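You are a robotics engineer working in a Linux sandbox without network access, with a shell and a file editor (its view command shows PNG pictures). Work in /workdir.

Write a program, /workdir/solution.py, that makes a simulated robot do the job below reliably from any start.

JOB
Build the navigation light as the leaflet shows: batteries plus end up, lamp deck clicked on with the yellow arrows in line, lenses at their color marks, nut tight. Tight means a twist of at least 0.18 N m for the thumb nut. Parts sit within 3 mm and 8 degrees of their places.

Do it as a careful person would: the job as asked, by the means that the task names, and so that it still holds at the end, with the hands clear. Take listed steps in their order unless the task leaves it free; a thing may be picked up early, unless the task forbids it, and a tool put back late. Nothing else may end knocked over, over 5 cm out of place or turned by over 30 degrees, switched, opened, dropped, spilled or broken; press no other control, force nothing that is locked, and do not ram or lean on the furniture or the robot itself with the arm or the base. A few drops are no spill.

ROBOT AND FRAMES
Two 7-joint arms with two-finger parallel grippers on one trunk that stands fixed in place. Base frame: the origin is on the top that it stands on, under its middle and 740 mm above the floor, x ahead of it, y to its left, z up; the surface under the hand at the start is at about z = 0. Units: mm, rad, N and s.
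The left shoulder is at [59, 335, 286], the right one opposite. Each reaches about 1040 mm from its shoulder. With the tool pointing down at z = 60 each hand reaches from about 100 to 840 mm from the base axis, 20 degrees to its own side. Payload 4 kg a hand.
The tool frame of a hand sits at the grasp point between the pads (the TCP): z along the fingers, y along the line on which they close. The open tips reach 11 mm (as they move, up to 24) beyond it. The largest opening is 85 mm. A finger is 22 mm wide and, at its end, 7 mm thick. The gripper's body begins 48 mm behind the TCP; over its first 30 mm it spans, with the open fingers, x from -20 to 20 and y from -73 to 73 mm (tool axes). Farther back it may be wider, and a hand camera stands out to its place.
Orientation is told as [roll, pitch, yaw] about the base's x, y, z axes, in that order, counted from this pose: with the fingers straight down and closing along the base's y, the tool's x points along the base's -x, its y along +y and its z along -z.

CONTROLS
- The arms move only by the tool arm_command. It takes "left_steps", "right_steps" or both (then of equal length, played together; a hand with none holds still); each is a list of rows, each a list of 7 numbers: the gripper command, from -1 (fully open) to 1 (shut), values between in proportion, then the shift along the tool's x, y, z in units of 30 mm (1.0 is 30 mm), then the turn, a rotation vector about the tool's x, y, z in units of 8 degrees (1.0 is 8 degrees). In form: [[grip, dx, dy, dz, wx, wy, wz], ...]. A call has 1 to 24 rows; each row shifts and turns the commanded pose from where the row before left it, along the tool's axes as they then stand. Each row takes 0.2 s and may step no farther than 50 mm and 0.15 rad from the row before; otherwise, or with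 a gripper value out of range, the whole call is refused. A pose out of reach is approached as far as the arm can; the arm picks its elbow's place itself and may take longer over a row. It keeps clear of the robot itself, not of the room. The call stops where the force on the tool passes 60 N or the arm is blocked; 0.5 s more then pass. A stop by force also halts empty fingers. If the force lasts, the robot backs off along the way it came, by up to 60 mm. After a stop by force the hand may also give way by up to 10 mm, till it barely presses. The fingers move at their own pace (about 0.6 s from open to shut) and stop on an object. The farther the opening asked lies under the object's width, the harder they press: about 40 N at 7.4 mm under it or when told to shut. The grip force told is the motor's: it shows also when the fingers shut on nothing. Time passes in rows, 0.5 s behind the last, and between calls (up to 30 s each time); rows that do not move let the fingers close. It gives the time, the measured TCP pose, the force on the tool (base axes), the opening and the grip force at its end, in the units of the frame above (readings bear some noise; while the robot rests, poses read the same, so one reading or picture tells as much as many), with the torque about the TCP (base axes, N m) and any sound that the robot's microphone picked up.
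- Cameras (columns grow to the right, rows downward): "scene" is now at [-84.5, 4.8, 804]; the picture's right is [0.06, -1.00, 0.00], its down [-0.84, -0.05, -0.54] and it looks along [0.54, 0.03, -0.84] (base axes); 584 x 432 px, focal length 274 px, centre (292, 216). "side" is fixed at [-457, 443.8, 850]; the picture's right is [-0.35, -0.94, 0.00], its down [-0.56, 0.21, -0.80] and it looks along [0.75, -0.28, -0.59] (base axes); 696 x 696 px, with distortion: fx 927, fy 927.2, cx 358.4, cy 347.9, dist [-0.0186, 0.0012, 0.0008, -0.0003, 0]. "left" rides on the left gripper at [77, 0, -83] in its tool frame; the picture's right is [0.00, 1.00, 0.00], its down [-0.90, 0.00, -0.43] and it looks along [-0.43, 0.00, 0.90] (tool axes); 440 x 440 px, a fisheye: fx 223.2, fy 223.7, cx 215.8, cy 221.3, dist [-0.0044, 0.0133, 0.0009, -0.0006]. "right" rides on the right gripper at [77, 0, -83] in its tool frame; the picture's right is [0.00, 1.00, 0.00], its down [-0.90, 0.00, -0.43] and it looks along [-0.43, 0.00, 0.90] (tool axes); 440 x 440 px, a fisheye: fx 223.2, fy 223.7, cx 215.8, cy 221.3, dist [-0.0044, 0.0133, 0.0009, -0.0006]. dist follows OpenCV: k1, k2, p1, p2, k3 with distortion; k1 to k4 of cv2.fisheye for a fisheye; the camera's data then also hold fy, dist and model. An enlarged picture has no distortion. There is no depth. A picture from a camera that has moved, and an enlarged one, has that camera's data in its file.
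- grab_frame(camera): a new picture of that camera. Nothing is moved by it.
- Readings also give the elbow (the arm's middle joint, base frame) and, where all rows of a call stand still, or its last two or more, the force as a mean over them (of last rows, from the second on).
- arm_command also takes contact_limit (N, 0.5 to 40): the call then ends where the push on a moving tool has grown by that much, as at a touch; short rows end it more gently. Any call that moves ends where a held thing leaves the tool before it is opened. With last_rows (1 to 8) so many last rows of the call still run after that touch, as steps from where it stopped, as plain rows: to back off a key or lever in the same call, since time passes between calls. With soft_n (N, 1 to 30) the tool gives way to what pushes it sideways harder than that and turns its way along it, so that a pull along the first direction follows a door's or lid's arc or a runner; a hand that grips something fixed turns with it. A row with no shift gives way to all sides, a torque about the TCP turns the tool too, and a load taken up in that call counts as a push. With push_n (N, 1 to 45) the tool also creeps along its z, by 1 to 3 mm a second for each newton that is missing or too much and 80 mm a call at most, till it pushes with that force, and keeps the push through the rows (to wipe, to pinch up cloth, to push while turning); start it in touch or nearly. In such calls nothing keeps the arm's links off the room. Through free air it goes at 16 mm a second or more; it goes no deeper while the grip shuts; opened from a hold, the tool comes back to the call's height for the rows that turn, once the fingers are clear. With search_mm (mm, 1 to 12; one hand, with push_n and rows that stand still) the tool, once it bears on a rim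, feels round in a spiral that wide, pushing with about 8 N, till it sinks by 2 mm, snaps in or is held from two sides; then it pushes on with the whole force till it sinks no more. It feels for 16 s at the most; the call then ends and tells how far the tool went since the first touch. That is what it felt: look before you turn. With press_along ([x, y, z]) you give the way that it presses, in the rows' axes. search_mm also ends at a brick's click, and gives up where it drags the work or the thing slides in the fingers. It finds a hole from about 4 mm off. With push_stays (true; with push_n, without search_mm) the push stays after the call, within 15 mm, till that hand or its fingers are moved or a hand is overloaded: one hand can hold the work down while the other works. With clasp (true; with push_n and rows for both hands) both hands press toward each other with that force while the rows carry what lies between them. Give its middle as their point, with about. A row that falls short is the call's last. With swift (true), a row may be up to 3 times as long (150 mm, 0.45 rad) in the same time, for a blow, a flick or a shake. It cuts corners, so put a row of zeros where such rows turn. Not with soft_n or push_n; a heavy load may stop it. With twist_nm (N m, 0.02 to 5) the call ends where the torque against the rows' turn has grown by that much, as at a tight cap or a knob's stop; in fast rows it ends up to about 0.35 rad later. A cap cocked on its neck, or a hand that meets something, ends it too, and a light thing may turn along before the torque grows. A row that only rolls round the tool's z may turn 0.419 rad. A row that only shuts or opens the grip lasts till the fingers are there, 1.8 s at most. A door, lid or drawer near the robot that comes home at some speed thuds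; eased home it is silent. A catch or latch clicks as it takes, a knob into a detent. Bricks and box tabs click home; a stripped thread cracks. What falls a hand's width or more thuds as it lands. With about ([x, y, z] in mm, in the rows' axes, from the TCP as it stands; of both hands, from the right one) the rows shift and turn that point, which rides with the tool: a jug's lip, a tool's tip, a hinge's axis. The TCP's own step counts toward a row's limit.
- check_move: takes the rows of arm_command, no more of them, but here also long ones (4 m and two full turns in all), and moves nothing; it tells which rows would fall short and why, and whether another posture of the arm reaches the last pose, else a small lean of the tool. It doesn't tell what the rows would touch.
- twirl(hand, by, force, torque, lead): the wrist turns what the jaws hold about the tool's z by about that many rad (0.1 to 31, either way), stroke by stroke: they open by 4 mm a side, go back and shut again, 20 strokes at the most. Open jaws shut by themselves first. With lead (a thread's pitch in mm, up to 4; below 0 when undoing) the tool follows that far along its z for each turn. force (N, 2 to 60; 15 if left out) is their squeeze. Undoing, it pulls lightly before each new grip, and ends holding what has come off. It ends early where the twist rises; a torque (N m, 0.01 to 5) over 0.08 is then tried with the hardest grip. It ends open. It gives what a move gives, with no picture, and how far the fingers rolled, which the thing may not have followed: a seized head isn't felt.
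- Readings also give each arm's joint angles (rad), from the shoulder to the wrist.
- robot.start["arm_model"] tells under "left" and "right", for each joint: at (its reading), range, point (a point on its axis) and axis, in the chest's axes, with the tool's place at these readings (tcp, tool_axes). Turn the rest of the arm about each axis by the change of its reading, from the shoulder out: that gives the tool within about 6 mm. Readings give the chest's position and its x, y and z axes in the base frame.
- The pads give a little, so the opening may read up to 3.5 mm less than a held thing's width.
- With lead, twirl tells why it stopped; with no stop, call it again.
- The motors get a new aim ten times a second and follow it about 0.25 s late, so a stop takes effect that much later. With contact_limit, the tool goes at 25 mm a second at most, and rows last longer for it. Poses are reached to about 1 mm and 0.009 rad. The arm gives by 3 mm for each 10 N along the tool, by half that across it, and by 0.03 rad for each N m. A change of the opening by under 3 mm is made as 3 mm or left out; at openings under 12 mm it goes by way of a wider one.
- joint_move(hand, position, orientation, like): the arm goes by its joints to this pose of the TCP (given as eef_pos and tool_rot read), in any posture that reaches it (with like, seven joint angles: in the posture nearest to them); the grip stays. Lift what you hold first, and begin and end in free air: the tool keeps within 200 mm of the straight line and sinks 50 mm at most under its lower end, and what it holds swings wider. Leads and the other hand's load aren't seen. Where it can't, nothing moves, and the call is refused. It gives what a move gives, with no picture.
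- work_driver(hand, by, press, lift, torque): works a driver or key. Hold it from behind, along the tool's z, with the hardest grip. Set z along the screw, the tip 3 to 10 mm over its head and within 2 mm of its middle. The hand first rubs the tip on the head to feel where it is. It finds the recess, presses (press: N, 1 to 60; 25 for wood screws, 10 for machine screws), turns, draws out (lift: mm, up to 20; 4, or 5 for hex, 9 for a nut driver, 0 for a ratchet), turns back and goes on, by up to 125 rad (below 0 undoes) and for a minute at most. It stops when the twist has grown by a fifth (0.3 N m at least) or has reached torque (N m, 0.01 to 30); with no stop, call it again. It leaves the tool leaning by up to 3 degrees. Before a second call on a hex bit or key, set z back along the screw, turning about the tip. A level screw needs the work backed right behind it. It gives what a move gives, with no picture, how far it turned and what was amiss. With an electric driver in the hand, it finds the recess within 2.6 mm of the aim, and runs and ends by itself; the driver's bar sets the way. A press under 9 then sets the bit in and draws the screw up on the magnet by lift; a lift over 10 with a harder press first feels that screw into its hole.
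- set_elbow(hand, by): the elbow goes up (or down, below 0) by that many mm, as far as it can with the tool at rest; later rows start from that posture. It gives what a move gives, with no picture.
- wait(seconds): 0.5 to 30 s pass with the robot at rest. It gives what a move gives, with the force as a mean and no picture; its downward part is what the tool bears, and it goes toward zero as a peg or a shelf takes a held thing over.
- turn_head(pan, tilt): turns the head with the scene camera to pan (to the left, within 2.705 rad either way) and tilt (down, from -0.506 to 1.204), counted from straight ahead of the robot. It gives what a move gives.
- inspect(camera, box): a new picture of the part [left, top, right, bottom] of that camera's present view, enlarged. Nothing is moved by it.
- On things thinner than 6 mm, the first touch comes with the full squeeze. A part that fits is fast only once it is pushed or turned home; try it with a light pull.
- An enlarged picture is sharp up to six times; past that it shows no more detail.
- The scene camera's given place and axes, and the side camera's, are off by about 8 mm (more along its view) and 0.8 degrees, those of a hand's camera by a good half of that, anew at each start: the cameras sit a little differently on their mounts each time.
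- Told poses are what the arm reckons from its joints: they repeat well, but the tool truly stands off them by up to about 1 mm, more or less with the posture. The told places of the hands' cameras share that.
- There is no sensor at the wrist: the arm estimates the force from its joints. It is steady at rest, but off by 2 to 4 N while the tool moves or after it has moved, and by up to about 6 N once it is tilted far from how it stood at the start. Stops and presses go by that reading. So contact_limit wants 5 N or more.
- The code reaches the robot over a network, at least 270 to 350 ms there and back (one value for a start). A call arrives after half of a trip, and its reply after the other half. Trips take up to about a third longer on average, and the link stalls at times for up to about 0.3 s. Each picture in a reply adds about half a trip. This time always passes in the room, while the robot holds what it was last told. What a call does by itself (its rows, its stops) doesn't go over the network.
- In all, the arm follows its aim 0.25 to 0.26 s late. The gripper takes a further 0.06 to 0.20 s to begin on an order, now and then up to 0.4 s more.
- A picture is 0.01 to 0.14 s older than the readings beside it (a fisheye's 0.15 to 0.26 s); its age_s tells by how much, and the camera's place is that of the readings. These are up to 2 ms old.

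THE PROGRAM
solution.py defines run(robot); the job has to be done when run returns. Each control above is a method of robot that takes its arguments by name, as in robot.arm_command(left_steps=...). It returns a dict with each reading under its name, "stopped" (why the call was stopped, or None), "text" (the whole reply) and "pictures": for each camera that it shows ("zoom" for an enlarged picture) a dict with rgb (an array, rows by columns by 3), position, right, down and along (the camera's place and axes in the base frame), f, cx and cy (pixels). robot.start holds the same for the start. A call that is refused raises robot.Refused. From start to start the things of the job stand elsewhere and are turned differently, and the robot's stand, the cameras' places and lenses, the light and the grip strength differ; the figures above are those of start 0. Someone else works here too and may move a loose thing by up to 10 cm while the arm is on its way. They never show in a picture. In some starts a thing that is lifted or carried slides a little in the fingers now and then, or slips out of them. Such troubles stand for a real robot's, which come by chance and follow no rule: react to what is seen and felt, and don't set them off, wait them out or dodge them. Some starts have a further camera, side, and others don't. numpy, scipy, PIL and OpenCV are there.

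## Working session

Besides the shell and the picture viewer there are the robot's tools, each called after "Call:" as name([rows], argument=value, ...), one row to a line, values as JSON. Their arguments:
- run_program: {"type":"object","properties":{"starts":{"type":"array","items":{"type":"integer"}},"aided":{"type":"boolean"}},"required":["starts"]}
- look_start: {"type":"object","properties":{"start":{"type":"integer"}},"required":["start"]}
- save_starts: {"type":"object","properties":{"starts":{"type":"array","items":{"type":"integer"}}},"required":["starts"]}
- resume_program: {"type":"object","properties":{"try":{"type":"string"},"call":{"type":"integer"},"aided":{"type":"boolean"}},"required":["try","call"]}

Start 0 reads:
clock: 0.0
left_eef_pos: [415.5, 198.1, 262.6]
left_tool_rot: [0.0, -0.003, 0.002]
left_ft_force: [0.0, 0.0, 0.0]
left_torque: [0.0, 0.0, 0.0]
left_grip_width: 85.3
left_grip_force: 0.0
left_joint angles: [-0.176, 0.283, -0.677, 1.747, 0.192, 1.176, 2.587]
left_elbow: [171.1, 356.9, 691.0]
right_eef_pos: [430.7, -161.8, 336.0]
right_tool_rot: [-0.002, -0.003, 0.0]
right_ft_force: [0.0, 0.0, 0.0]
right_torque: [0.0, 0.0, 0.0]
right_grip_width: 85.3
right_grip_force: 0.0
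right_joint angles: [-0.138, 0.318, -0.78, 1.48, 0.227, 1.433, 2.492]
right_elbow: [185.0, -354.9, 687.0]
chest position: [-0.0, 0.1, 285.7]
chest axes: [[1.0, 0.0004, 0.0], [-0.0004, 1.0, 0.0], [0.0, 0.0, 1.0]]
head pan, tilt: [0.063, 0.997]
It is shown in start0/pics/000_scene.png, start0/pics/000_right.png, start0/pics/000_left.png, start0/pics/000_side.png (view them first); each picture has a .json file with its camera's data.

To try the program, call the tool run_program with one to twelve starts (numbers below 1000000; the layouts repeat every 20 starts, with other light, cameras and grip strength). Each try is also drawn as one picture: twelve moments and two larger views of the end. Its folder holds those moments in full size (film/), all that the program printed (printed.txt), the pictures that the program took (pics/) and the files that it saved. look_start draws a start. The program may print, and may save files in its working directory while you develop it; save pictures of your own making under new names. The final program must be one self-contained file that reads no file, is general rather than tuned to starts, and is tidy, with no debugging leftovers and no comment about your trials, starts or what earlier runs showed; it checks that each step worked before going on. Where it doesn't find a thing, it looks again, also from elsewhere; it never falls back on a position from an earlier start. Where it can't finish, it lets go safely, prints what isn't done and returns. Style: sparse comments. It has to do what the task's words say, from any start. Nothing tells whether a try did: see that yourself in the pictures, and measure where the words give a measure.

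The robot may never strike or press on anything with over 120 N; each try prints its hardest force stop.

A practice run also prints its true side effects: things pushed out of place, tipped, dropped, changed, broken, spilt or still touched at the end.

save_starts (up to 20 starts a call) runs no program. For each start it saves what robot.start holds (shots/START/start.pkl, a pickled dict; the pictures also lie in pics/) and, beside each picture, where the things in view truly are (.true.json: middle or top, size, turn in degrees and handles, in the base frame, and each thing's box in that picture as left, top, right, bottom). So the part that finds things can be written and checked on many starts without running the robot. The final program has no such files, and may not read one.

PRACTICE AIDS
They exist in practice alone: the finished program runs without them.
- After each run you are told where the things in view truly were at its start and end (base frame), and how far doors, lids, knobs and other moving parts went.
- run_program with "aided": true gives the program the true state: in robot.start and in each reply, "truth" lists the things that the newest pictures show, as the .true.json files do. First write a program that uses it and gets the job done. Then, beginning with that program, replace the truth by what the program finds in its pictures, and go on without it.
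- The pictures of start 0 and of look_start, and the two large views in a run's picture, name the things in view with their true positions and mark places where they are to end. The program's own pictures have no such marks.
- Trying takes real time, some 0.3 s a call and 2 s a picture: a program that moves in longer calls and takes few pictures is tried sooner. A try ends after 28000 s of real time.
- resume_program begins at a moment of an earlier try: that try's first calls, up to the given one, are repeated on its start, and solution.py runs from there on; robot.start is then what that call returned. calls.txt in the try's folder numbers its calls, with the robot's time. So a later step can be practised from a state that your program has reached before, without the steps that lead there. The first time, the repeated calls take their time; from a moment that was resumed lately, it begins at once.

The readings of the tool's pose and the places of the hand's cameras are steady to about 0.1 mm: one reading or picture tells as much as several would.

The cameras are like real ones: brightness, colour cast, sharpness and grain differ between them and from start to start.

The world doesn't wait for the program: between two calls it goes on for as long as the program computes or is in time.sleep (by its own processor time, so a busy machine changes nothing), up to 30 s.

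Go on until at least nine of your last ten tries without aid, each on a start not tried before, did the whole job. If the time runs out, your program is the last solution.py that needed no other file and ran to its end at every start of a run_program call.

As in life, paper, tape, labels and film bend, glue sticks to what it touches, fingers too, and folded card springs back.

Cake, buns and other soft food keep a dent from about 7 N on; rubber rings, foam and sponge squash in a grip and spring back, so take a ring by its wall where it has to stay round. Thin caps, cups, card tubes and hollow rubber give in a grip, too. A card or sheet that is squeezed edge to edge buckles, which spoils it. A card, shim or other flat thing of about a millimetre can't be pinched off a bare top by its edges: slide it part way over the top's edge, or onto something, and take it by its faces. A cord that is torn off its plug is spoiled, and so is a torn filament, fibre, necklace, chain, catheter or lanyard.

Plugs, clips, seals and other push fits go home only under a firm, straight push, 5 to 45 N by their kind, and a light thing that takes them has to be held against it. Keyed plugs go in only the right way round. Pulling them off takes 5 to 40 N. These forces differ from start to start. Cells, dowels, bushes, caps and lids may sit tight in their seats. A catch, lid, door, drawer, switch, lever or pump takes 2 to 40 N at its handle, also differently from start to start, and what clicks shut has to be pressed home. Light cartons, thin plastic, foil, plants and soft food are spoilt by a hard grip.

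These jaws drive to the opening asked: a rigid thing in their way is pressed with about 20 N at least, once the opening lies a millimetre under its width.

```bash
cd /workdir; ls -laR . | head -50; cat start0/pics/*.json; nproc; free -g; python3 -c "import cv2, scipy, numpy; print(cv2.__version__, scipy.__version__, numpy.__version__)"
```

```text
.:
total 16
drwxr-xr-x  4 agent agent 4096 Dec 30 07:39 .
drwxr-xr-x 22 root  root  4096 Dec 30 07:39 ..
drwxr-xr-x  2 agent agent 4096 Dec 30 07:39 pics
drwxr-xr-x  3 agent agent 4096 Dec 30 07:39 start0

./pics:
total 8
drwxr-xr-x 2 agent agent 4096 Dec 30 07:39 .
drwxr-xr-x 4 agent agent 4096 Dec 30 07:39 ..

./start0:
total 12
drwxr-xr-x 3 agent agent 4096 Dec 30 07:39 .
drwxr-xr-x 4 agent agent 4096 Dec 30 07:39 ..
drwxr-xr-x 2 agent agent 4096 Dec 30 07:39 pics

./start0/pics:
total 1456
drwxr-xr-x 2 agent agent   4096 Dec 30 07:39 .
drwxr-xr-x 3 agent agent   4096 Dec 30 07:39 ..
-rw-r--r-- 1 agent agent    270 Jan  1  1970 000_left.json
-rw-r--r-- 1 agent agent 262963 Jan  1  1970 000_left.png
-rw-r--r-- 1 agent agent    271 Jan  1  1970 000_right.json
-rw-r--r-- 1 agent agent 266481 Jan  1  1970 000_right.png
-rw-r--r-- 1 agent agent    192 Jan  1  1970 000_scene.json
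-rw-r--r-- 1 agent agent 344184 Jan  1  1970 000_scene.png
-rw-r--r-- 1 agent agent    276 Jan  1  1970 000_side.json
-rw-r--r-- 1 agent agent 581586 Jan  1  1970 000_side.png
{"position": [337.3, 198.7, 345.4], "right": [-0.0021, 1.0, -0.0011], "down": [0.9018, 0.0024, 0.4322], "along": [0.4322, -0.0001, -0.9018], "f": 223.2, "cx": 215.8, "cy": 221.3, "fy": 223.7, "dist": [-0.0044, 0.0133, 0.0009, -0.0006], "model": "fisheye", "age_s": 0.19}{"position": [353.7, -161.9, 419.7], "right": [0.0002, 1.0, -0.0023], "down": [0.9016, 0.0008, 0.4326], "along": [0.4326, -0.0022, -0.9016], "f": 223.2, "cx": 215.8, "cy": 221.3, "fy": 223.7, "dist": [-0.0044, 0.0133, 0.0009, -0.0006], "model": "fisheye", "age_s": 0.183}{"position": [-84.5, 4.8, 804.0], "right": [0.0638, -0.998, 0.0], "down": [-0.8379, -0.0536, -0.5432], "along": [0.5421, 0.0347, -0.8396], "f": 273.6, "cx": 292.0, "cy": 216.0, "age_s": 0.024}{"position": [-457.0, 443.8, 850.0], "right": [-0.3476, -0.9376, 0.0], "down": [-0.5578, 0.2068, -0.8038], "along": [0.7537, -0.2794, -0.5949], "f": 927.0, "cx": 358.4, "cy": 347.9, "fy": 927.2, "dist": [-0.0186, 0.0012, 0.0008, -0.0003, 0], "model": "radial", "age_s": 0.054}2
               total        used        free      shared  buff/cache   available
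Mem:               3           0           3           0           0           3
Swap:              0           0           0
4.12.0 1.16.1 2.3.5
```

View /workdir/start0/pics/000_scene.png

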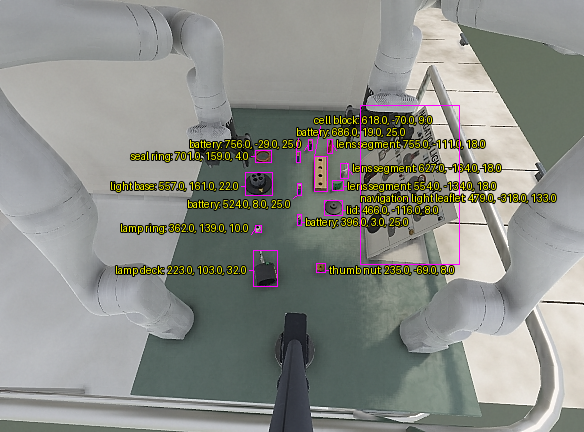

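View /workdir/start0/pics/000_right.png

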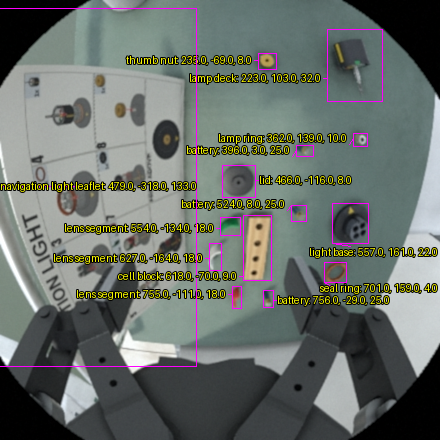

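View /workdir/start0/pics/000_left.png

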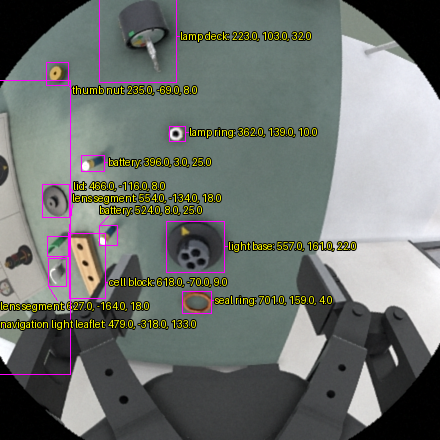

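View /workdir/start0/pics/000_side.png

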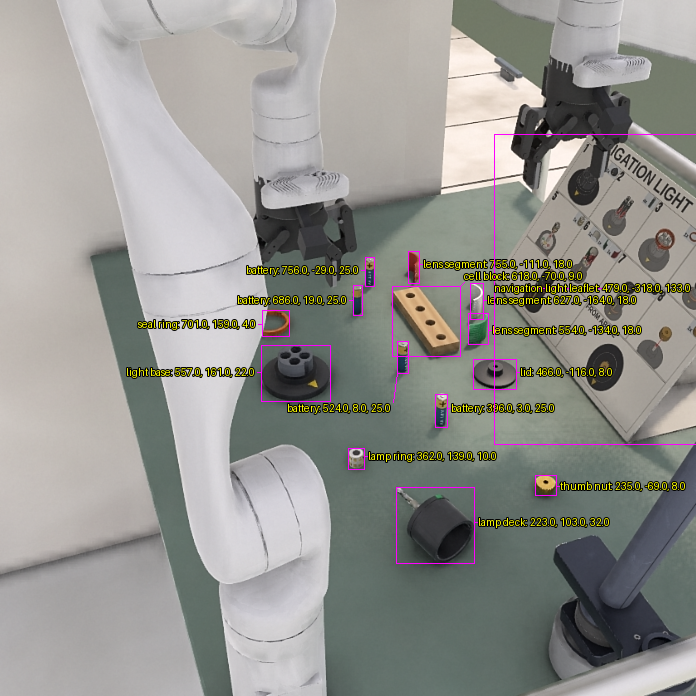

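Call:
save_starts(starts=[0,1,2,3,4,5,6,7,8,9,10,11,12,13,14,15,16,17,18,19])

```text
shots/0: start.pkl, pics/000_scene.true.json, pics/000_right.true.json, pics/000_left.true.json, pics/000_side.true.json
shots/1: start.pkl, pics/000_scene.true.json, pics/000_right.true.json, pics/000_left.true.json, pics/000_side.true.json
shots/2: start.pkl, pics/000_scene.true.json, pics/000_right.true.json, pics/000_left.true.json, pics/000_side.true.json
shots/3: start.pkl, pics/000_scene.true.json, pics/000_right.true.json, pics/000_left.true.json, pics/000_side.true.json
shots/4: start.pkl, pics/000_scene.true.json, pics/000_right.true.json, pics/000_left.true.json, pics/000_side.true.json
shots/5: start.pkl, pics/000_scene.true.json, pics/000_right.true.json, pics/000_left.true.json, pics/000_side.true.json
shots/6: start.pkl, pics/000_scene.true.json, pics/000_right.true.json, pics/000_left.true.json, pics/000_side.true.json
shots/7: start.pkl, pics/000_scene.true.json, pics/000_right.true.json, pics/000_left.true.json, pics/000_side.true.json
shots/8: start.pkl, pics/000_scene.true.json, pics/000_right.true.json, pics/000_left.true.json, pics/000_side.true.json
shots/9: start.pkl, pics/000_scene.true.json, pics/000_right.true.json, pics/000_left.true.json, pics/000_side.true.json
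shots/10: start.pkl, pics/000_scene.true.json, pics/000_right.true.json, pics/000_left.true.json, pics/000_side.true.json
shots/11: start.pkl, pics/000_scene.true.json, pics/000_right.true.json, pics/000_left.true.json, pics/000_side.true.json
shots/12: start.pkl, pics/000_scene.true.json, pics/000_right.true.json, pics/000_left.true.json, pics/000_side.true.json
shots/13: start.pkl, pics/000_scene.true.json, pics/000_right.true.json, pics/000_left.true.json, pics/000_side.true.json
shots/14: start.pkl, pics/000_scene.true.json, pics/000_right.true.json, pics/000_left.true.json, pics/000_side.true.json
shots/15: start.pkl, pics/000_scene.true.json, pics/000_right.true.json, pics/000_left.true.json, pics/000_side.true.json
shots/16: start.pkl, pics/000_scene.true.json, pics/000_right.true.json, pics/000_left.true.json, pics/000_side.true.json
shots/17: start.pkl, pics/000_scene.true.json, pics/000_right.true.json, pics/000_left.true.json, pics/000_side.true.json
shots/18: start.pkl, pics/000_scene.true.json, pics/000_right.true.json, pics/000_left.true.json, pics/000_side.true.json
shots/19: start.pkl, pics/000_scene.true.json, pics/000_right.true.json, pics/000_left.true.json, pics/000_side.true.json
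```

```bash
cd /workdir; ls shots/0 shots/0/pics; cat shots/0/pics/000_scene.true.json; echo; python3 -c "
import pickle
d=pickle.load(open('shots/0/start.pkl','rb'))
for k,v in d.items():
    if k=='pictures':
        for c,p in v.items(): print(c,{a:(b if a!='rgb' else b.shape) for a,b in p.items()})
    else: print(k,':',v)
"
```

```text
shots/0:
pics
start.pkl

shots/0/pics:
000_left.json
000_left.png
000_left.true.json
000_right.json
000_right.png
000_right.true.json
000_scene.json
000_scene.png
000_scene.true.json
000_side.json
000_side.png
000_side.true.json
{"time_s": 0.0, "things": [{"name": "light base", "centre": [557.0, 161.0, 22.0], "size": [100.0, 100.0, 44.0], "yaw": 114.0, "tilt": 0, "foot_top_z": [0.0, 44.0], "box": [245, 172, 272, 195]}, {"name": "battery", "centre": [396.0, 3.0, 25.0], "size": [14.0, 14.0, 50.0], "yaw": -11.0, "tilt": 0, "foot_top_z": [0.0, 50.0], "box": [297, 214, 301, 225]}, {"name": "battery", "centre": [756.0, -29.0, 25.0], "size": [14.0, 14.0, 50.0], "yaw": 156.0, "tilt": 0, "foot_top_z": [0.0, 50.0], "box": [308, 139, 312, 150]}, {"name": "battery", "centre": [524.0, 8.0, 25.0], "size": [14.0, 14.0, 50.0], "yaw": 29.0, "tilt": 0, "foot_top_z": [0.0, 50.0], "box": [297, 183, 301, 195]}, {"name": "battery", "centre": [686.0, 19.0, 25.0], "size": [14.0, 14.0, 50.0], "yaw": 74.0, "tilt": 0, "foot_top_z": [0.0, 50.0], "box": [296, 151, 300, 162]}, {"name": "seal ring", "centre": [701.0, 159.0, 4.0], "size": [61.0, 61.0, 8.0], "yaw": -117.0, "tilt": 0, "foot_top_z": [0.0, 8.0], "box": [255, 150, 271, 162]}, {"name": "lamp ring", "centre": [362.0, 139.0, 10.0], "size": [18.0, 17.0, 20.0], "yaw": 105.0, "tilt": 0, "foot_top_z": [0.0, 20.0], "box": [255, 225, 261, 232]}, {"name": "lens segment", "centre": [755.0, -111.0, 18.0], "size":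 [13.0, 44.0, 36.0], "yaw": -101.0, "tilt": 0, "foot_top_z": [0.0, 36.0], "box": [327, 139, 332, 153]}, {"name": "lens segment", "centre": [554.0, -134.0, 18.0], "size": [13.0, 44.0, 36.0], "yaw": -154.0, "tilt": 0, "foot_top_z": [0.0, 36.0], "box": [332, 180, 343, 190]}, {"name": "lens segment", "centre": [627.0, -164.0, 18.0], "size": [17.0, 50.0, 36.0], "yaw": -112.0, "tilt": 0, "foot_top_z": [0.0, 36.0], "box": [340, 163, 348, 178]}, {"name": "lid", "centre": [466.0, -116.0, 8.0], "size": [64.0, 64.0, 16.0], "yaw": 13.0, "tilt": 0, "foot_top_z": [0.0, 17.0], "box": [324, 200, 342, 215]}, {"name": "lamp deck", "centre": [223.0, 103.0, 32.0], "size": [63.0, 63.0, 104.0], "yaw": 115.0, "tilt": 89, "foot_top_z": [-6.0, 69.0], "box": [253, 250, 277, 286]}, {"name": "thumb nut", "centre": [235.0, -69.0, 8.0], "size": [26.0, 26.0, 15.0], "yaw": 94.0, "tilt": 0, "foot_top_z": [0.0, 15.0], "box": [316, 263, 325, 272]}, {"name": "navigation light leaflet", "centre": [479.0, -318.0, 133.0], "size": [420.0, 193.0, 265.0], "yaw": 178.0, "tilt": 0, "foot_top_z": [0.0, 265.0], "box": [360, 105, 459, 264]}, {"name": "cell block", "centre": [618.0, -70.0, 9.0], "size": [160.0, 44.0, 18.0], "yaw": -180.0, "tilt": 0, "foot_top_z": [0.0, 18.0], "box": [314, 156, 327, 191]}]}
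stopped : None
text : clock: 0.0
left_eef_pos: [415.5, 198.1, 262.6]
left_tool_rot: [0.0, -0.003, 0.002]
left_ft_force: [0.0, 0.0, 0.0]
left_torque: [0.0, 0.0, 0.0]
left_grip_width: 85.3
left_grip_force: 0.0
left_joint angles: [-0.176, 0.283, -0.677, 1.747, 0.192, 1.176, 2.587]
left_elbow: [171.1, 356.9, 691.0]
right_eef_pos: [430.7, -161.8, 336.0]
right_tool_rot: [-0.002, -0.003, 0.0]
right_ft_force: [0.0, 0.0, 0.0]
right_torque: [0.0, 0.0, 0.0]
right_grip_width: 85.3
right_grip_force: 0.0
right_joint angles: [-0.138, 0.318, -0.78, 1.48, 0.227, 1.433, 2.492]
right_elbow: [185.0, -354.9, 687.0]
chest position: [-0.0, 0.1, 285.7]
chest axes: [[1.0, 0.0004, 0.0], [-0.0004, 1.0, 0.0], [0.0, 0.0, 1.0]]
head pan, tilt: [0.063, 0.997]
clock : 0.0
left_eef_pos : [415.5, 198.1, 262.6]
left_tool_rot : [0.0, -0.003, 0.002]
left_ft_force : [0.0, 0.0, 0.0]
left_torque : [0.0, 0.0, 0.0]
left_grip_width : 85.3
left_grip_force : 0.0
left_joint angles : [-0.176, 0.283, -0.677, 1.747, 0.192, 1.176, 2.587]
left_elbow : [171.1, 356.9, 691.0]
right_eef_pos : [430.7, -161.8, 336.0]
right_tool_rot : [-0.002, -0.003, 0.0]
right_ft_force : [0.0, 0.0, 0.0]
right_torque : [0.0, 0.0, 0.0]
right_grip_width : 85.3
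right_grip_force : 0.0
right_joint angles : [-0.138, 0.318, -0.78, 1.48, 0.227, 1.433, 2.492]
right_elbow : [185.0, -354.9, 687.0]
chest position : [-0.0, 0.1, 285.7]
chest axes : [[1.0, 0.0004, 0.0], [-0.0004, 1.0, 0.0], [0.0, 0.0, 1.0]]
head pan, tilt : [0.063, 0.997]
scene {'position': array([-84.5,   4.8, 804. ]), 'right': array([ 0.0638, -0.998 ,  0.    ]), 'down': array([-0.8379, -0.0536, -0.5432]), 'along': array([ 0.5421,  0.0347, -0.8396]), 'f': 273.6, 'cx': 292.0, 'cy': 216.0, 'age_s': 0.024, 'rgb': (432, 584, 3)}
right {'position': array([ 353.7, -161.9,  419.7]), 'right': array([ 2.0e-04,  1.0e+00, -2.3e-03]), 'down': array([9.016e-01, 8.000e-04, 4.326e-01]), 'along': array([ 0.4326, -0.0022, -0.9016]), 'f': 223.2, 'cx': 215.8, 'cy': 221.3, 'fy': 223.7, 'dist': array([-0.0044,  0.0133,  0.0009, -0.0006]), 'model': 'fisheye', 'age_s': 0.183, 'rgb': (440, 440, 3)}
left {'position': array([337.3, 198.7, 345.4]), 'right': array([-0.0021,  1.    , -0.0011]), 'down': array([0.9018, 0.0024, 0.4322]), 'along': array([ 4.322e-01, -1.000e-04, -9.018e-01]), 'f': 223.2, 'cx': 215.8, 'cy': 221.3, 'fy': 223.7, 'dist': array([-0.0044,  0.0133,  0.0009, -0.0006]), 'model': 'fisheye', 'age_s': 0.19, 'rgb': (440, 440, 3)}
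side {'position': array([-457. ,  443.8,  850. ]), 'right': array([-0.3476, -0.9376,  0.    ]), 'down': array([-0.5578,  0.2068, -0.8038]), 'along': array([ 0.7537, -0.2794, -0.5949]), 'f': 927.0, 'cx': 358.4, 'cy': 347.9, 'fy': 927.2, 'dist': array([-0.0186,  0.0012,  0.0008, -0.0003,  0.    ]), 'model': 'radial', 'age_s': 0.054, 'rgb': (696, 696, 3)}
arm_model : {'left': {'at': [-0.17593, 0.28292, -0.67649, 1.7462, 0.19181, 1.17618, 2.58605], 'range': [[-3.05433, 3.05433], [-2.19911, 2.19911], [-3.05433, 3.05433], [0.03491, 2.53073], [-3.05433, 3.05433], [-2.04204, 2.04204], [-3.05433, 3.05433]], 'point': [[60.0, 330.0, -128.3], [59.1, 335.3, 0.0], [115.8, 351.9, 202.0], [170.7, 356.6, 405.2], [331.6, 249.6, 326.7], [414.7, 198.0, 286.2], [415.2, 197.8, 118.7]], 'axis': [[0.0, 0.0, -1.0], [-0.1751, 0.9846, 0.0], [0.2749, 0.0489, 0.9602], [0.4554, 0.873, -0.1748], [0.7858, -0.4864, -0.382], [0.5268, 0.85, 0.0014], [0.003, -0.0002, -1.0]], 'slides': [False, False, False, False, False, False, False], 'tcp': [415.6, 197.7, -23.3], 'tool_axes': [[-1.0, -0.0007, -0.003], [-0.0007, 1.0, -0.0002], [0.003, -0.0002, -1.0]]}, 'right': {'at': [-0.13753, 0.31765, -0.77964, 1.48074, 0.22672, 1.43292, 2.4925], 'range': [[-3.05433, 3.05433], [-2.19911, 2.19911], [-3.05433, 3.05433], [0.03491, 2.53073], [-3.05433, 3.05433], [-2.04204, 2.04204], [-3.05433, 3.05433]], 'point': [[60.0, -330.0, -128.3], [59.3, -335.3, 0.0], [123.5, -350.6, 199.9], [185.0, -354.6, 401.1], [346.1, -225.0, 374.2], [429.7, -161.5, 359.9], [430.2, -161.7, 192.4]], 'axis': [[0.0, 0.0, 1.0], [0.1371, 0.9906, 0.0], [-0.3094, 0.0428, -0.95], [-0.5641, 0.796, 0.2196], [-0.7903, -0.5975, 0.1358], [-0.6034, 0.7974, -0.0032], [-0.0033, 0.0016, 1.0]], 'slides': [False, False, False, False, False, False, False], 'tcp': [430.6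, -161.9, 50.4], 'tool_axes': [[-1.0, 0.0012, -0.0033], [0.0012, 1.0, -0.0016], [0.0033, -0.0016, -1.0]]}}
```

```bash
cd /workdir; python3 -c "
import pickle,json,glob
import numpy as np, cv2
ims=[]
for s in range(20):
    d=pickle.load(open(f'shots/{s}/start.pkl','rb'))
    th={}
    for f in sorted(glob.glob(f'shots/{s}/pics/*.true.json')):
        for t in json.load(open(f))['things']:
            th[(t['name'],tuple(t['centre']))]=t
    print('==',s,list(d['pictures']),d['left_eef_pos'],d['right_eef_pos'],d['head pan, tilt'],d['pictures']['scene']['position'],d['pictures']['scene']['f'])
    print('; '.join(f\"{t['name'].replace('navigation light ','')} {[int(x) for x in t['centre']]} y{int(t['yaw'])} t{t['tilt']}\"+(f\" {[int(x) for x in t['size']]}\" if s<0 else '') for k,t in sorted(th.items())))
    im=d['pictures']['scene']['rgb'][60:340,150:450]
    im=cv2.resize(im,None,fx=1.3,fy=1.3,interpolation=cv2.INTER_CUBIC)
    cv2.putText(im,str(s),(5,25),0,0.8,(255,0,0),2)
    ims.append(im)
m=np.vstack([np.hstack(ims[i*5:i*5+5]) for i in range(4)])
cv2.imwrite('m.png',m[...,::-1])
"
```

```text
== 0 ['scene', 'right', 'left', 'side'] [415.5, 198.1, 262.6] [430.7, -161.8, 336.0] [0.063, 0.997] [-84.5   4.8 804. ] 273.6
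battery [396, 3, 25] y-11 t0; battery [524, 8, 25] y29 t0; battery [686, 19, 25] y74 t0; battery [756, -29, 25] y156 t0; cell block [618, -70, 9] y-180 t0; lamp deck [223, 103, 32] y115 t89; lamp ring [362, 139, 10] y105 t0; lens segment [554, -134, 18] y-154 t0; lens segment [627, -164, 18] y-112 t0; lens segment [755, -111, 18] y-101 t0; lid [466, -116, 8] y13 t0; light base [557, 161, 22] y114 t0; leaflet [479, -318, 133] y178 t0; seal ring [701, 159, 4] y-117 t0; thumb nut [235, -69, 8] y94 t0
== 1 ['scene', 'right', 'left', 'side'] [427.2, 336.6, 312.5] [366.8, -83.7, 334.1] [0.119, 1.066] [-90.1   8.4 798.9] 234.1
battery [171, 257, 25] y42 t0; battery [231, 430, 25] y-85 t0; battery [280, 10, 25] y-66 t0; battery [430, 40, 25] y90 t0; cell block [320, 218, 9] y-90 t0; lamp deck [168, -109, 32] y136 t89; lamp ring [433, 81, 10] y122 t0; lens segment [245, 178, 18] y68 t0; lens segment [317, 80, 18] y-129 t0; lens segment [334, 388, 18] y-56 t0; lid [71, -221, 8] y92 t0; light base [123, 55, 22] y2 t0; leaflet [580, 107, 133] y-92 t0; seal ring [306, -70, 4] y-85 t0; thumb nut [317, -144, 8] y42 t0
== 2 ['scene', 'right', 'left', 'side'] [491.7, 231.7, 261.7] [436.2, -145.9, 313.9] [0.059, 1.105] [-92.6   4.  796.2] 229.9
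battery [255, -87, 25] y13 t0; battery [271, 216, 25] y-79 t0; battery [360, -2, 25] y-171 t0; battery [543, 392, 25] y-130 t0; cell block [420, 168, 9] y-90 t0; lamp deck [167, -182, 32] y-36 t89; lamp ring [296, -11, 10] y-86 t0; lens segment [490, 291, 18] y-69 t0; lens segment [496, 74, 18] y127 t0; lens segment [530, 224, 18] y38 t0; lid [285, -175, 8] y19 t0; light base [284, 115, 22] y-40 t0; leaflet [651, -92, 133] y-92 t0; seal ring [444, -13, 4] y73 t0; thumb nut [426, -258, 8] y-48 t0
== 3 ['scene', 'right', 'left', 'side'] [390.9, 469.8, 353.8] [373.5, -45.4, 302.7] [0.351, 1.201] [-104.    20.6  790.2] 229.9
battery [226, 261, 25] y170 t0; battery [233, 145, 25] y-115 t0; battery [235, 95, 25] y-178 t0; battery [257, 195, 25] y89 t0; cell block [320, 218, 9] y-90 t0; lamp deck [169, -98, 32] y5 t89; lamp ring [59, -144, 10] y-42 t0; lens segment [307, 2, 18] y-159 t0; lens segment [356, 47, 18] y-166 t0; lens segment [480, 304, 18] y-46 t0; lid [267, -257, 8] y149 t0; light base [147, 126, 22] y9 t0; leaflet [567, 7, 133] y-89 t0; seal ring [198, 399, 4] y-7 t0; thumb nut [353, -110, 8] y14 t0
== 4 ['scene', 'right', 'left', 'side'] [381.8, 256.1, 304.0] [436.4, -143.8, 260.3] [0.117, 1.201] [-100.7    7.   790.2] 293.0
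battery [212, 102, 25] y0 t0; battery [280, 344, 25] y154 t0; battery [299, -45, 25] y-102 t0; battery [307, 413, 25] y79 t0; cell block [370, 218, 9] y-90 t0; lamp deck [199, -94, 32] y-140 t89; lamp ring [249, 24, 10] y172 t0; lens segment [137, 177, 18] y118 t0; lens segment [205, 321, 18] y39 t0; lens segment [418, 350, 18] y-30 t0; lid [320, -268, 8] y70 t0; light base [340, 55, 22] y86 t0; leaflet [599, 165, 133] y-90 t0; seal ring [280, 248, 4] y-101 t0; thumb nut [390, -152, 8] y98 t0
== 5 ['scene', 'right', 'left', 'side'] [375.8, -18.7, 275.3] [506.2, -557.2, 249.2] [-0.489, 1.201] [-107.3  -28.1  790.2] 255.0
battery [118, 120, 25] y-132 t0; battery [205, 169, 25] y127 t0; battery [276, 224, 25] y-7 t0; battery [330, -3, 25] y-17 t0; cell block [270, 68, 9] y-90 t0; lamp deck [182, -206, 32] y164 t89; lamp ring [312, -381, 10] y69 t0; lens segment [110, 50, 18] y-61 t0; lens segment [193, 2, 18] y85 t0; lens segment [307, -159, 18] y64 t0; lid [203, -370, 8] y157 t0; light base [211, -99, 22] y93 t0; leaflet [470, -178, 133] y-88 t0; seal ring [54, -154, 4] y176 t0; thumb nut [225, -491, 8] y-144 t0
== 6 ['scene', 'right', 'left', 'side'] [375.9, 8.5, 263.9] [528.2, -368.0, 252.6] [-0.089, 1.091] [-91.7  -6.1 797.2] 290.9
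battery [315, 155, 25] y-99 t0; battery [318, -237, 25] y-126 t0; battery [492, -126, 25] y-110 t0; battery [492, 173, 25] y-9 t0; cell block [370, 118, 9] y-90 t0; lamp deck [144, -160, 32] y158 t89; lamp ring [141, -248, 10] y-175 t0; lens segment [96, 249, 18] y-54 t0; lens segment [227, 243, 18] y62 t0; lens segment [465, 38, 18] y-80 t0; lid [415, -348, 8] y-177 t0; light base [337, -116, 22] y80 t0; leaflet [625, -91, 133] y-89 t0; seal ring [243, 76, 4] y8 t0; thumb nut [232, -382, 8] y70 t0
== 7 ['scene', 'right', 'left', 'side'] [428.5, 166.5, 335.3] [482.0, -252.1, 318.6] [-0.098, 1.185] [-99.4  -5.9 791.1] 258.2
battery [194, 89, 25] y107 t0; battery [364, 434, 25] y-17 t0; battery [434, 20, 25] y26 t0; battery [483, 344, 25] y12 t0; cell block [370, 218, 9] y-90 t0; lamp deck [147, -67, 32] y-45 t89; lamp ring [276, -334, 10] y146 t0; lens segment [93, 110, 18] y160 t0; lens segment [221, 29, 18] y52 t0; lens segment [455, 134, 18] y59 t0; lid [297, -88, 8] y33 t0; light base [317, 42, 22] y87 t0; leaflet [601, 26, 133] y-90 t0; seal ring [222, 216, 4] y-58 t0; thumb nut [374, -196, 8] y-86 t0
== 8 ['scene', 'right', 'left', 'side'] [543.3, -2.1, 344.3] [399.6, -484.2, 283.8] [-0.201, 1.115] [-94.7 -13.3 795.5] 269.0
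battery [249, -11, 25] y-105 t0; battery [311, 160, 25] y106 t0; battery [374, -80, 25] y18 t0; battery [458, -71, 25] y-93 t0; cell block [370, 68, 9] y-90 t0; lamp deck [184, -186, 32] y164 t89; lamp ring [430, -237, 10] y-179 t0; lens segment [147, -8, 18] y-107 t0; lens segment [212, -67, 18] y85 t0; lens segment [292, 69, 18] y14 t0; lid [433, -309, 8] y-89 t0; light base [340, -183, 22] y167 t0; leaflet [624, -24, 133] y-91 t0; seal ring [186, 234, 4] y-7 t0; thumb nut [307, -368, 8] y140 t0
== 9 ['scene', 'right', 'left', 'side'] [482.3, 506.4, 265.1] [373.9, -41.6, 279.0] [0.457, 0.981] [-91.3  33.9 805.2] 268.6
battery [194, 458, 25] y136 t0; battery [334, 155, 25] y-97 t0; battery [463, 159, 25] y157 t0; battery [490, -49, 25] y-95 t0; cell block [420, 268, 9] y-90 t0; lamp deck [220, 29, 32] y-134 t89; lamp ring [435, -35, 10] y-23 t0; lens segment [283, 251, 18] y-123 t0; lens segment [289, 387, 18] y51 t0; lens segment [445, 488, 18] y-1 t0; lid [437, -119, 8] y-76 t0; light base [379, 75, 22] y91 t0; leaflet [627, 167, 133] y-87 t0; seal ring [336, -76, 4] y98 t0; thumb nut [515, -161, 8] y-99 t0
== 10 ['scene', 'right', 'left', 'side'] [547.4, 375.5, 278.8] [447.6, -103.3, 292.5] [0.194, 1.073] [-91.4  13.5 798.4] 254.2
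battery [299, 286, 25] y-149 t0; battery [385, -11, 25] y-89 t0; battery [407, 444, 25] y7 t0; battery [435, 97, 25] y-23 t0; cell block [420, 268, 9] y-90 t0; lamp deck [251, 29, 32] y-96 t89; lamp ring [323, 196, 10] y-115 t0; lens segment [334, 446, 18] y131 t0; lens segment [370, 135, 18] y51 t0; lens segment [479, 191, 18] y-164 t0; lid [488, 17, 8] y-29 t0; light base [264, -151, 22] y-68 t0; leaflet [661, 63, 133] y-88 t0; seal ring [224, 286, 4] y152 t0; thumb nut [393, 27, 8] y98 t0
== 11 ['scene', 'right', 'left', 'side'] [488.6, 238.1, 258.7] [443.4, -124.5, 298.8] [0.19, 1.122] [-95.2  12.5 795. ] 245.5
battery [188, 181, 25] y-48 t0; battery [229, 12, 25] y112 t0; battery [234, 137, 25] y-172 t0; battery [336, -109, 25] y163 t0; cell block [320, 168, 9] y-90 t0; lamp deck [123, -134, 32] y-37 t89; lamp ring [401, -103, 10] y-21 t0; lens segment [144, -24, 18] y-109 t0; lens segment [159, 306, 18] y108 t0; lens segment [407, 249, 18] y45 t0; lid [260, -135, 8] y47 t0; light base [332, -7, 22] y-63 t0; leaflet [553, 18, 133] y-87 t0; seal ring [485, 329, 4] y65 t0; thumb nut [253, -293, 8] y160 t0
== 12 ['scene', 'right', 'left', 'side'] [367.7, 79.6, 337.9] [477.0, -260.6, 255.0] [0.005, 1.045] [-8.790e+01  4.000e-01  8.004e+02] 297.4
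battery [359, 72, 25] y162 t0; battery [412, 27, 25] y-90 t0; battery [450, -77, 25] y87 t0; battery [473, 169, 25] y106 t0; cell block [420, 168, 9] y-90 t0; lamp deck [311, -160, 32] y151 t89; lamp ring [275, 59, 10] y-19 t0; lens segment [188, 113, 18] y-67 t0; lens segment [317, 275, 18] y-179 t0; lens segment [489, -68, 18] y150 t0; lid [350, -42, 8] y-154 t0; light base [275, -317, 22] y-99 t0; leaflet [631, -64, 133] y-91 t0; seal ring [594, 344, 4] y95 t0; thumb nut [403, -271, 8] y174 t0
== 13 ['scene', 'right', 'left', 'side'] [455.0, 67.7, 273.2] [430.6, -455.8, 310.4] [-0.255, 1.201] [-102.2  -15.   790.2] 250.7
battery [73, 100, 25] y40 t0; battery [268, -193, 25] y-151 t0; battery [291, 5, 25] y-80 t0; battery [434, -52, 25] y-48 t0; cell block [370, 118, 9] y-90 t0; lamp deck [179, -175, 32] y107 t89; lamp ring [364, -237, 10] y152 t0; lens segment [180, 198, 18] y-151 t0; lens segment [206, 36, 18] y138 t0; lens segment [239, -23, 18] y51 t0; lid [295, -279, 8] y160 t0; light base [329, -84, 22] y178 t0; leaflet [599, 38, 133] y-81 t0; seal ring [291, 112, 4] y72 t0; thumb nut [433, -244, 8] y-150 t0
== 14 ['scene', 'right', 'left', 'side'] [481.4, 252.8, 286.0] [367.7, -78.8, 327.4] [0.436, 1.201] [-105.9   25.3  790.2] 224.4
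battery [165, 8, 25] y-118 t0; battery [190, 272, 25] y87 t0; battery [296, 82, 25] y-90 t0; battery [419, 378, 25] y84 t0; cell block [320, 268, 9] y-90 t0; lamp deck [323, -44, 32] y102 t89; lamp ring [463, -104, 10] y-176 t0; lens segment [196, 498, 18] y161 t0; lens segment [291, 385, 18] y136 t0; lens segment [388, 175, 18] y-23 t0; lid [47, -133, 8] y171 t0; light base [216, 106, 22] y6 t0; leaflet [551, 140, 133] y-93 t0; seal ring [128, 238, 4] y-171 t0; thumb nut [206, -135, 8] y127 t0
== 15 ['scene', 'right', 'left', 'side'] [510.5, 185.9, 259.0] [436.3, -144.8, 323.8] [0.005, 1.154] [-9.650e+01  3.000e-01  7.931e+02] 224.9
battery [197, 92, 25] y-159 t0; battery [235, 75, 25] y92 t0; battery [253, 297, 25] y-70 t0; battery [369, -134, 25] y-72 t0; cell block [320, 168, 9] y-90 t0; lamp deck [132, -196, 32] y-147 t89; lamp ring [398, 23, 10] y37 t0; lens segment [83, 195, 18] y16 t0; lens segment [404, -26, 18] y53 t0; lens segment [406, 131, 18] y-36 t0; lid [129, -21, 8] y20 t0; light base [270, -2, 22] y90 t0; leaflet [562, -107, 133] y-94 t0; seal ring [291, -174, 4] y-179 t0; thumb nut [305, -272, 8] y33 t0
== 16 ['scene', 'right', 'left', 'side'] [441.1, 130.2, 346.3] [486.4, -243.1, 305.0] [-0.131, 1.201] [-100.8   -7.7  790.2] 272.2
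battery [103, -104, 25] y13 t0; battery [168, 217, 25] y69 t0; battery [369, 118, 25] y-160 t0; battery [399, 164, 25] y154 t0; cell block [320, 168, 9] y-90 t0; lamp deck [226, -102, 32] y177 t89; lamp ring [250, -366, 10] y83 t0; lens segment [236, 166, 18] y155 t0; lens segment [335, 357, 18] y126 t0; lens segment [386, 295, 18] y131 t0; lid [94, -211, 8] y-170 t0; light base [364, -65, 22] y-174 t0; leaflet [565, 23, 133] y-95 t0; seal ring [195, 83, 4] y-21 t0; thumb nut [295, -209, 8] y-19 t0
== 17 ['scene', 'right', 'left', 'side'] [436.6, 144.4, 307.6] [463.6, -284.5, 325.7] [0.141, 1.201] [-100.9    8.5  790.2] 241.0
battery [193, -10, 25] y77 t0; battery [341, 236, 25] y-60 t0; battery [397, -99, 25] y-17 t0; battery [415, -16, 25] y23 t0; cell block [370, 118, 9] y-90 t0; lamp deck [116, -51, 32] y-1 t89; lamp ring [358, -168, 10] y40 t0; lens segment [252, 197, 18] y-147 t0; lens segment [345, 309, 18] y-147 t0; lens segment [420, 189, 18] y179 t0; lid [206, -321, 8] y70 t0; light base [315, -29, 22] y92 t0; leaflet [593, -3, 133] y-86 t0; seal ring [231, 84, 4] y-12 t0; thumb nut [375, -214, 8] y-149 t0
== 18 ['scene', 'right', 'left', 'side'] [454.4, 70.8, 251.3] [532.7, -365.2, 244.3] [0.134, 1.176] [-98.9   8.3 791.6] 218.2
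battery [208, 366, 25] y57 t0; battery [368, 14, 25] y113 t0; battery [383, 290, 25] y0 t0; battery [434, 22, 25] y134 t0; cell block [370, 168, 9] y-90 t0; lamp deck [61, -124, 32] y-160 t89; lamp ring [245, -245, 10] y67 t0; lens segment [271, 200, 18] y106 t0; lens segment [291, 74, 18] y-25 t0; lens segment [422, 401, 18] y-135 t0; lid [381, -229, 8] y-173 t0; light base [259, -53, 22] y-76 t0; leaflet [593, 87, 133] y-97 t0; seal ring [292, 303, 4] y108 t0; thumb nut [275, -355, 8] y130 t0
== 19 ['scene', 'right', 'left', 'side'] [364.2, 92.6, 348.2] [487.6, -240.2, 284.4] [-0.178, 1.121] [-94.7 -11.7 795.2] 245.8
battery [120, 37, 25] y122 t0; battery [341, 286, 25] y-42 t0; battery [368, 245, 25] y-168 t0; battery [435, 69, 25] y-18 t0; cell block [370, 118, 9] y-90 t0; lamp deck [283, -218, 32] y-158 t89; lamp ring [453, -6, 10] y40 t0; lens segment [169, 16, 18] y152 t0; lens segment [281, 66, 18] y-20 t0; lens segment [456, -151, 18] y81 t0; lid [337, -348, 8] y8 t0; light base [340, -67, 22] y-103 t0; leaflet [613, -32, 133] y-88 t0; seal ring [198, -108, 4] y-2 t0; thumb nut [376, -163, 8] y-65 t0
```

View /workdir/m.png

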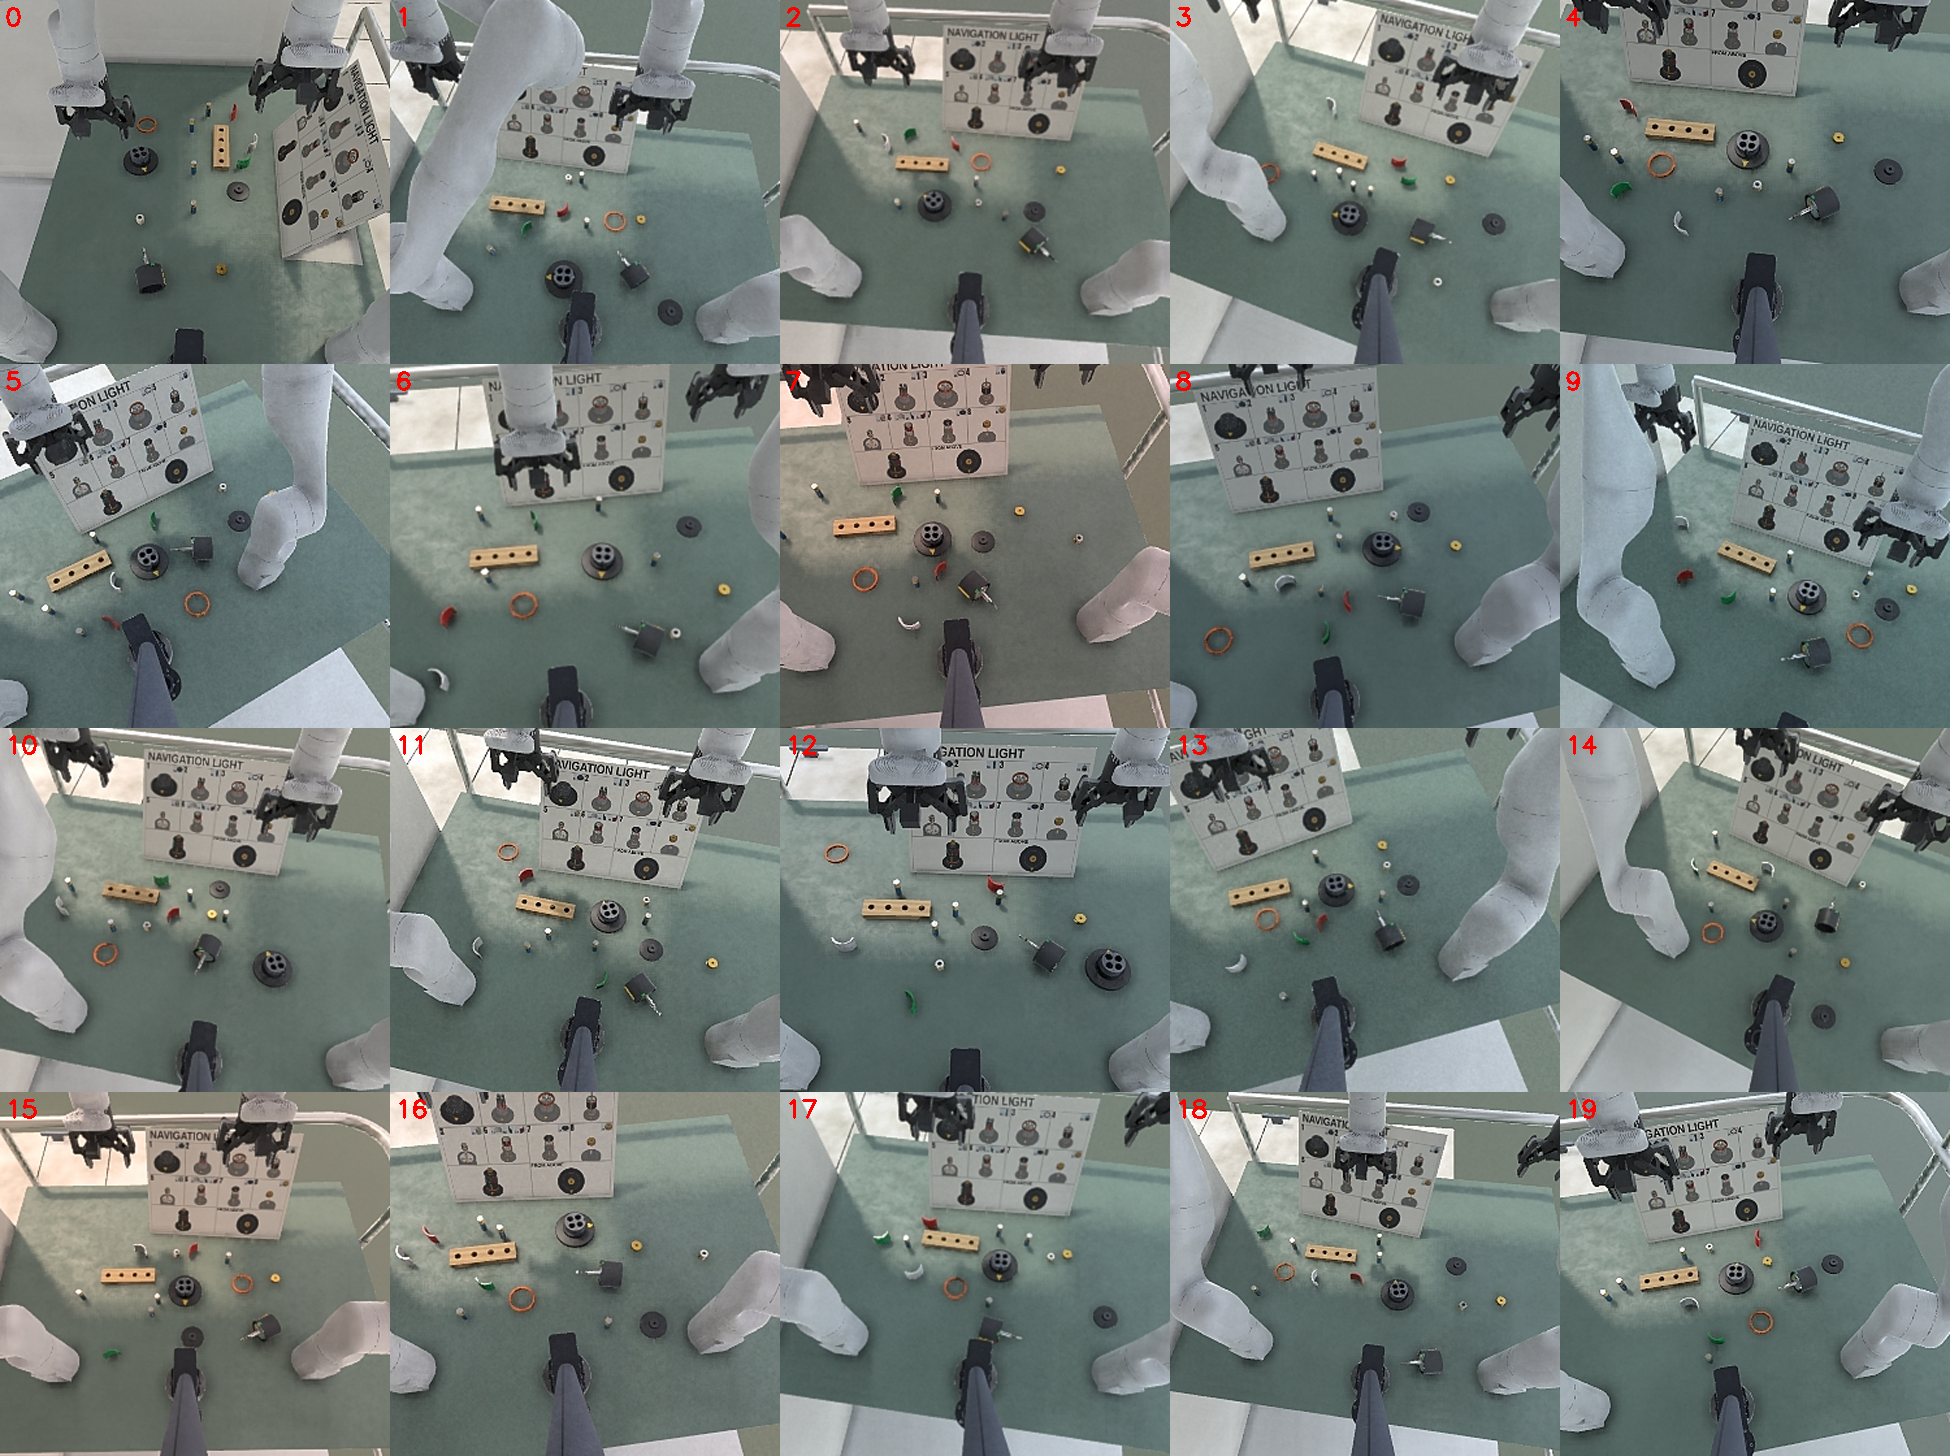

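```bash
cd /workdir; cat > solution.py <<'EOF'
import numpy as np, cv2, json
def proj(p,P):
    d=np.array(P)-p['position']
    x,y,z=d@p['right'],d@p['down'],d@p['along']
    if p.get('model')=='fisheye':
        r=np.hypot(x,y);th=np.arctan2(r,z);k=p['dist']
        td=th*(1+k[0]*th**2+k[1]*th**4+k[2]*th**6+k[3]*th**8)
        return p['cx']+p['f']*td*x/r,p['cy']+p['fy']*td*y/r
    return p['cx']+p['f']*x/z,p['cy']+p['f']*y/z
def run(robot):
    s=robot.start
    print(s['truth'])
    r=robot.inspect(camera='scene',box=[250,70,370,170])
    print(r['text']); print({k:v for k,v in r['pictures']['zoom'].items() if k!='rgb'}, r['pictures']['zoom']['rgb'].shape)
    th=s['truth']
    if isinstance(th,dict): th=th.get('things',th)
    for t in th:
        u,v=proj(s['pictures']['side'],t['centre'])
        if 'leaflet' in t['name']:
            for du,dv in ((-60,-60),(60,-60),(-60,60),(60,60)):
                try: r=robot.inspect(camera='side',box=[int(u+du-80),int(v+dv-80),int(u+du+80),int(v+dv+80)])
                except robot.Refused as e: print(e)
        else:
            try: r=robot.inspect(camera='side',box=[int(u-50),int(v-50),int(u+50),int(v+50)])
            except robot.Refused as e: print(e)
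    r=robot.inspect(camera='right',box=[150,150,250,250])
    print(r['text']); print({k:v for k,v in r['pictures']['zoom'].items() if k!='rgb'}, r['pictures']['zoom']['rgb'].shape)
    r=robot.arm_command(right_steps=[[-1,0,0,0,0,0,0]])
    print(r['text']); print(list(r), list(r['pictures']))
EOF
```

```text
(no output)
```

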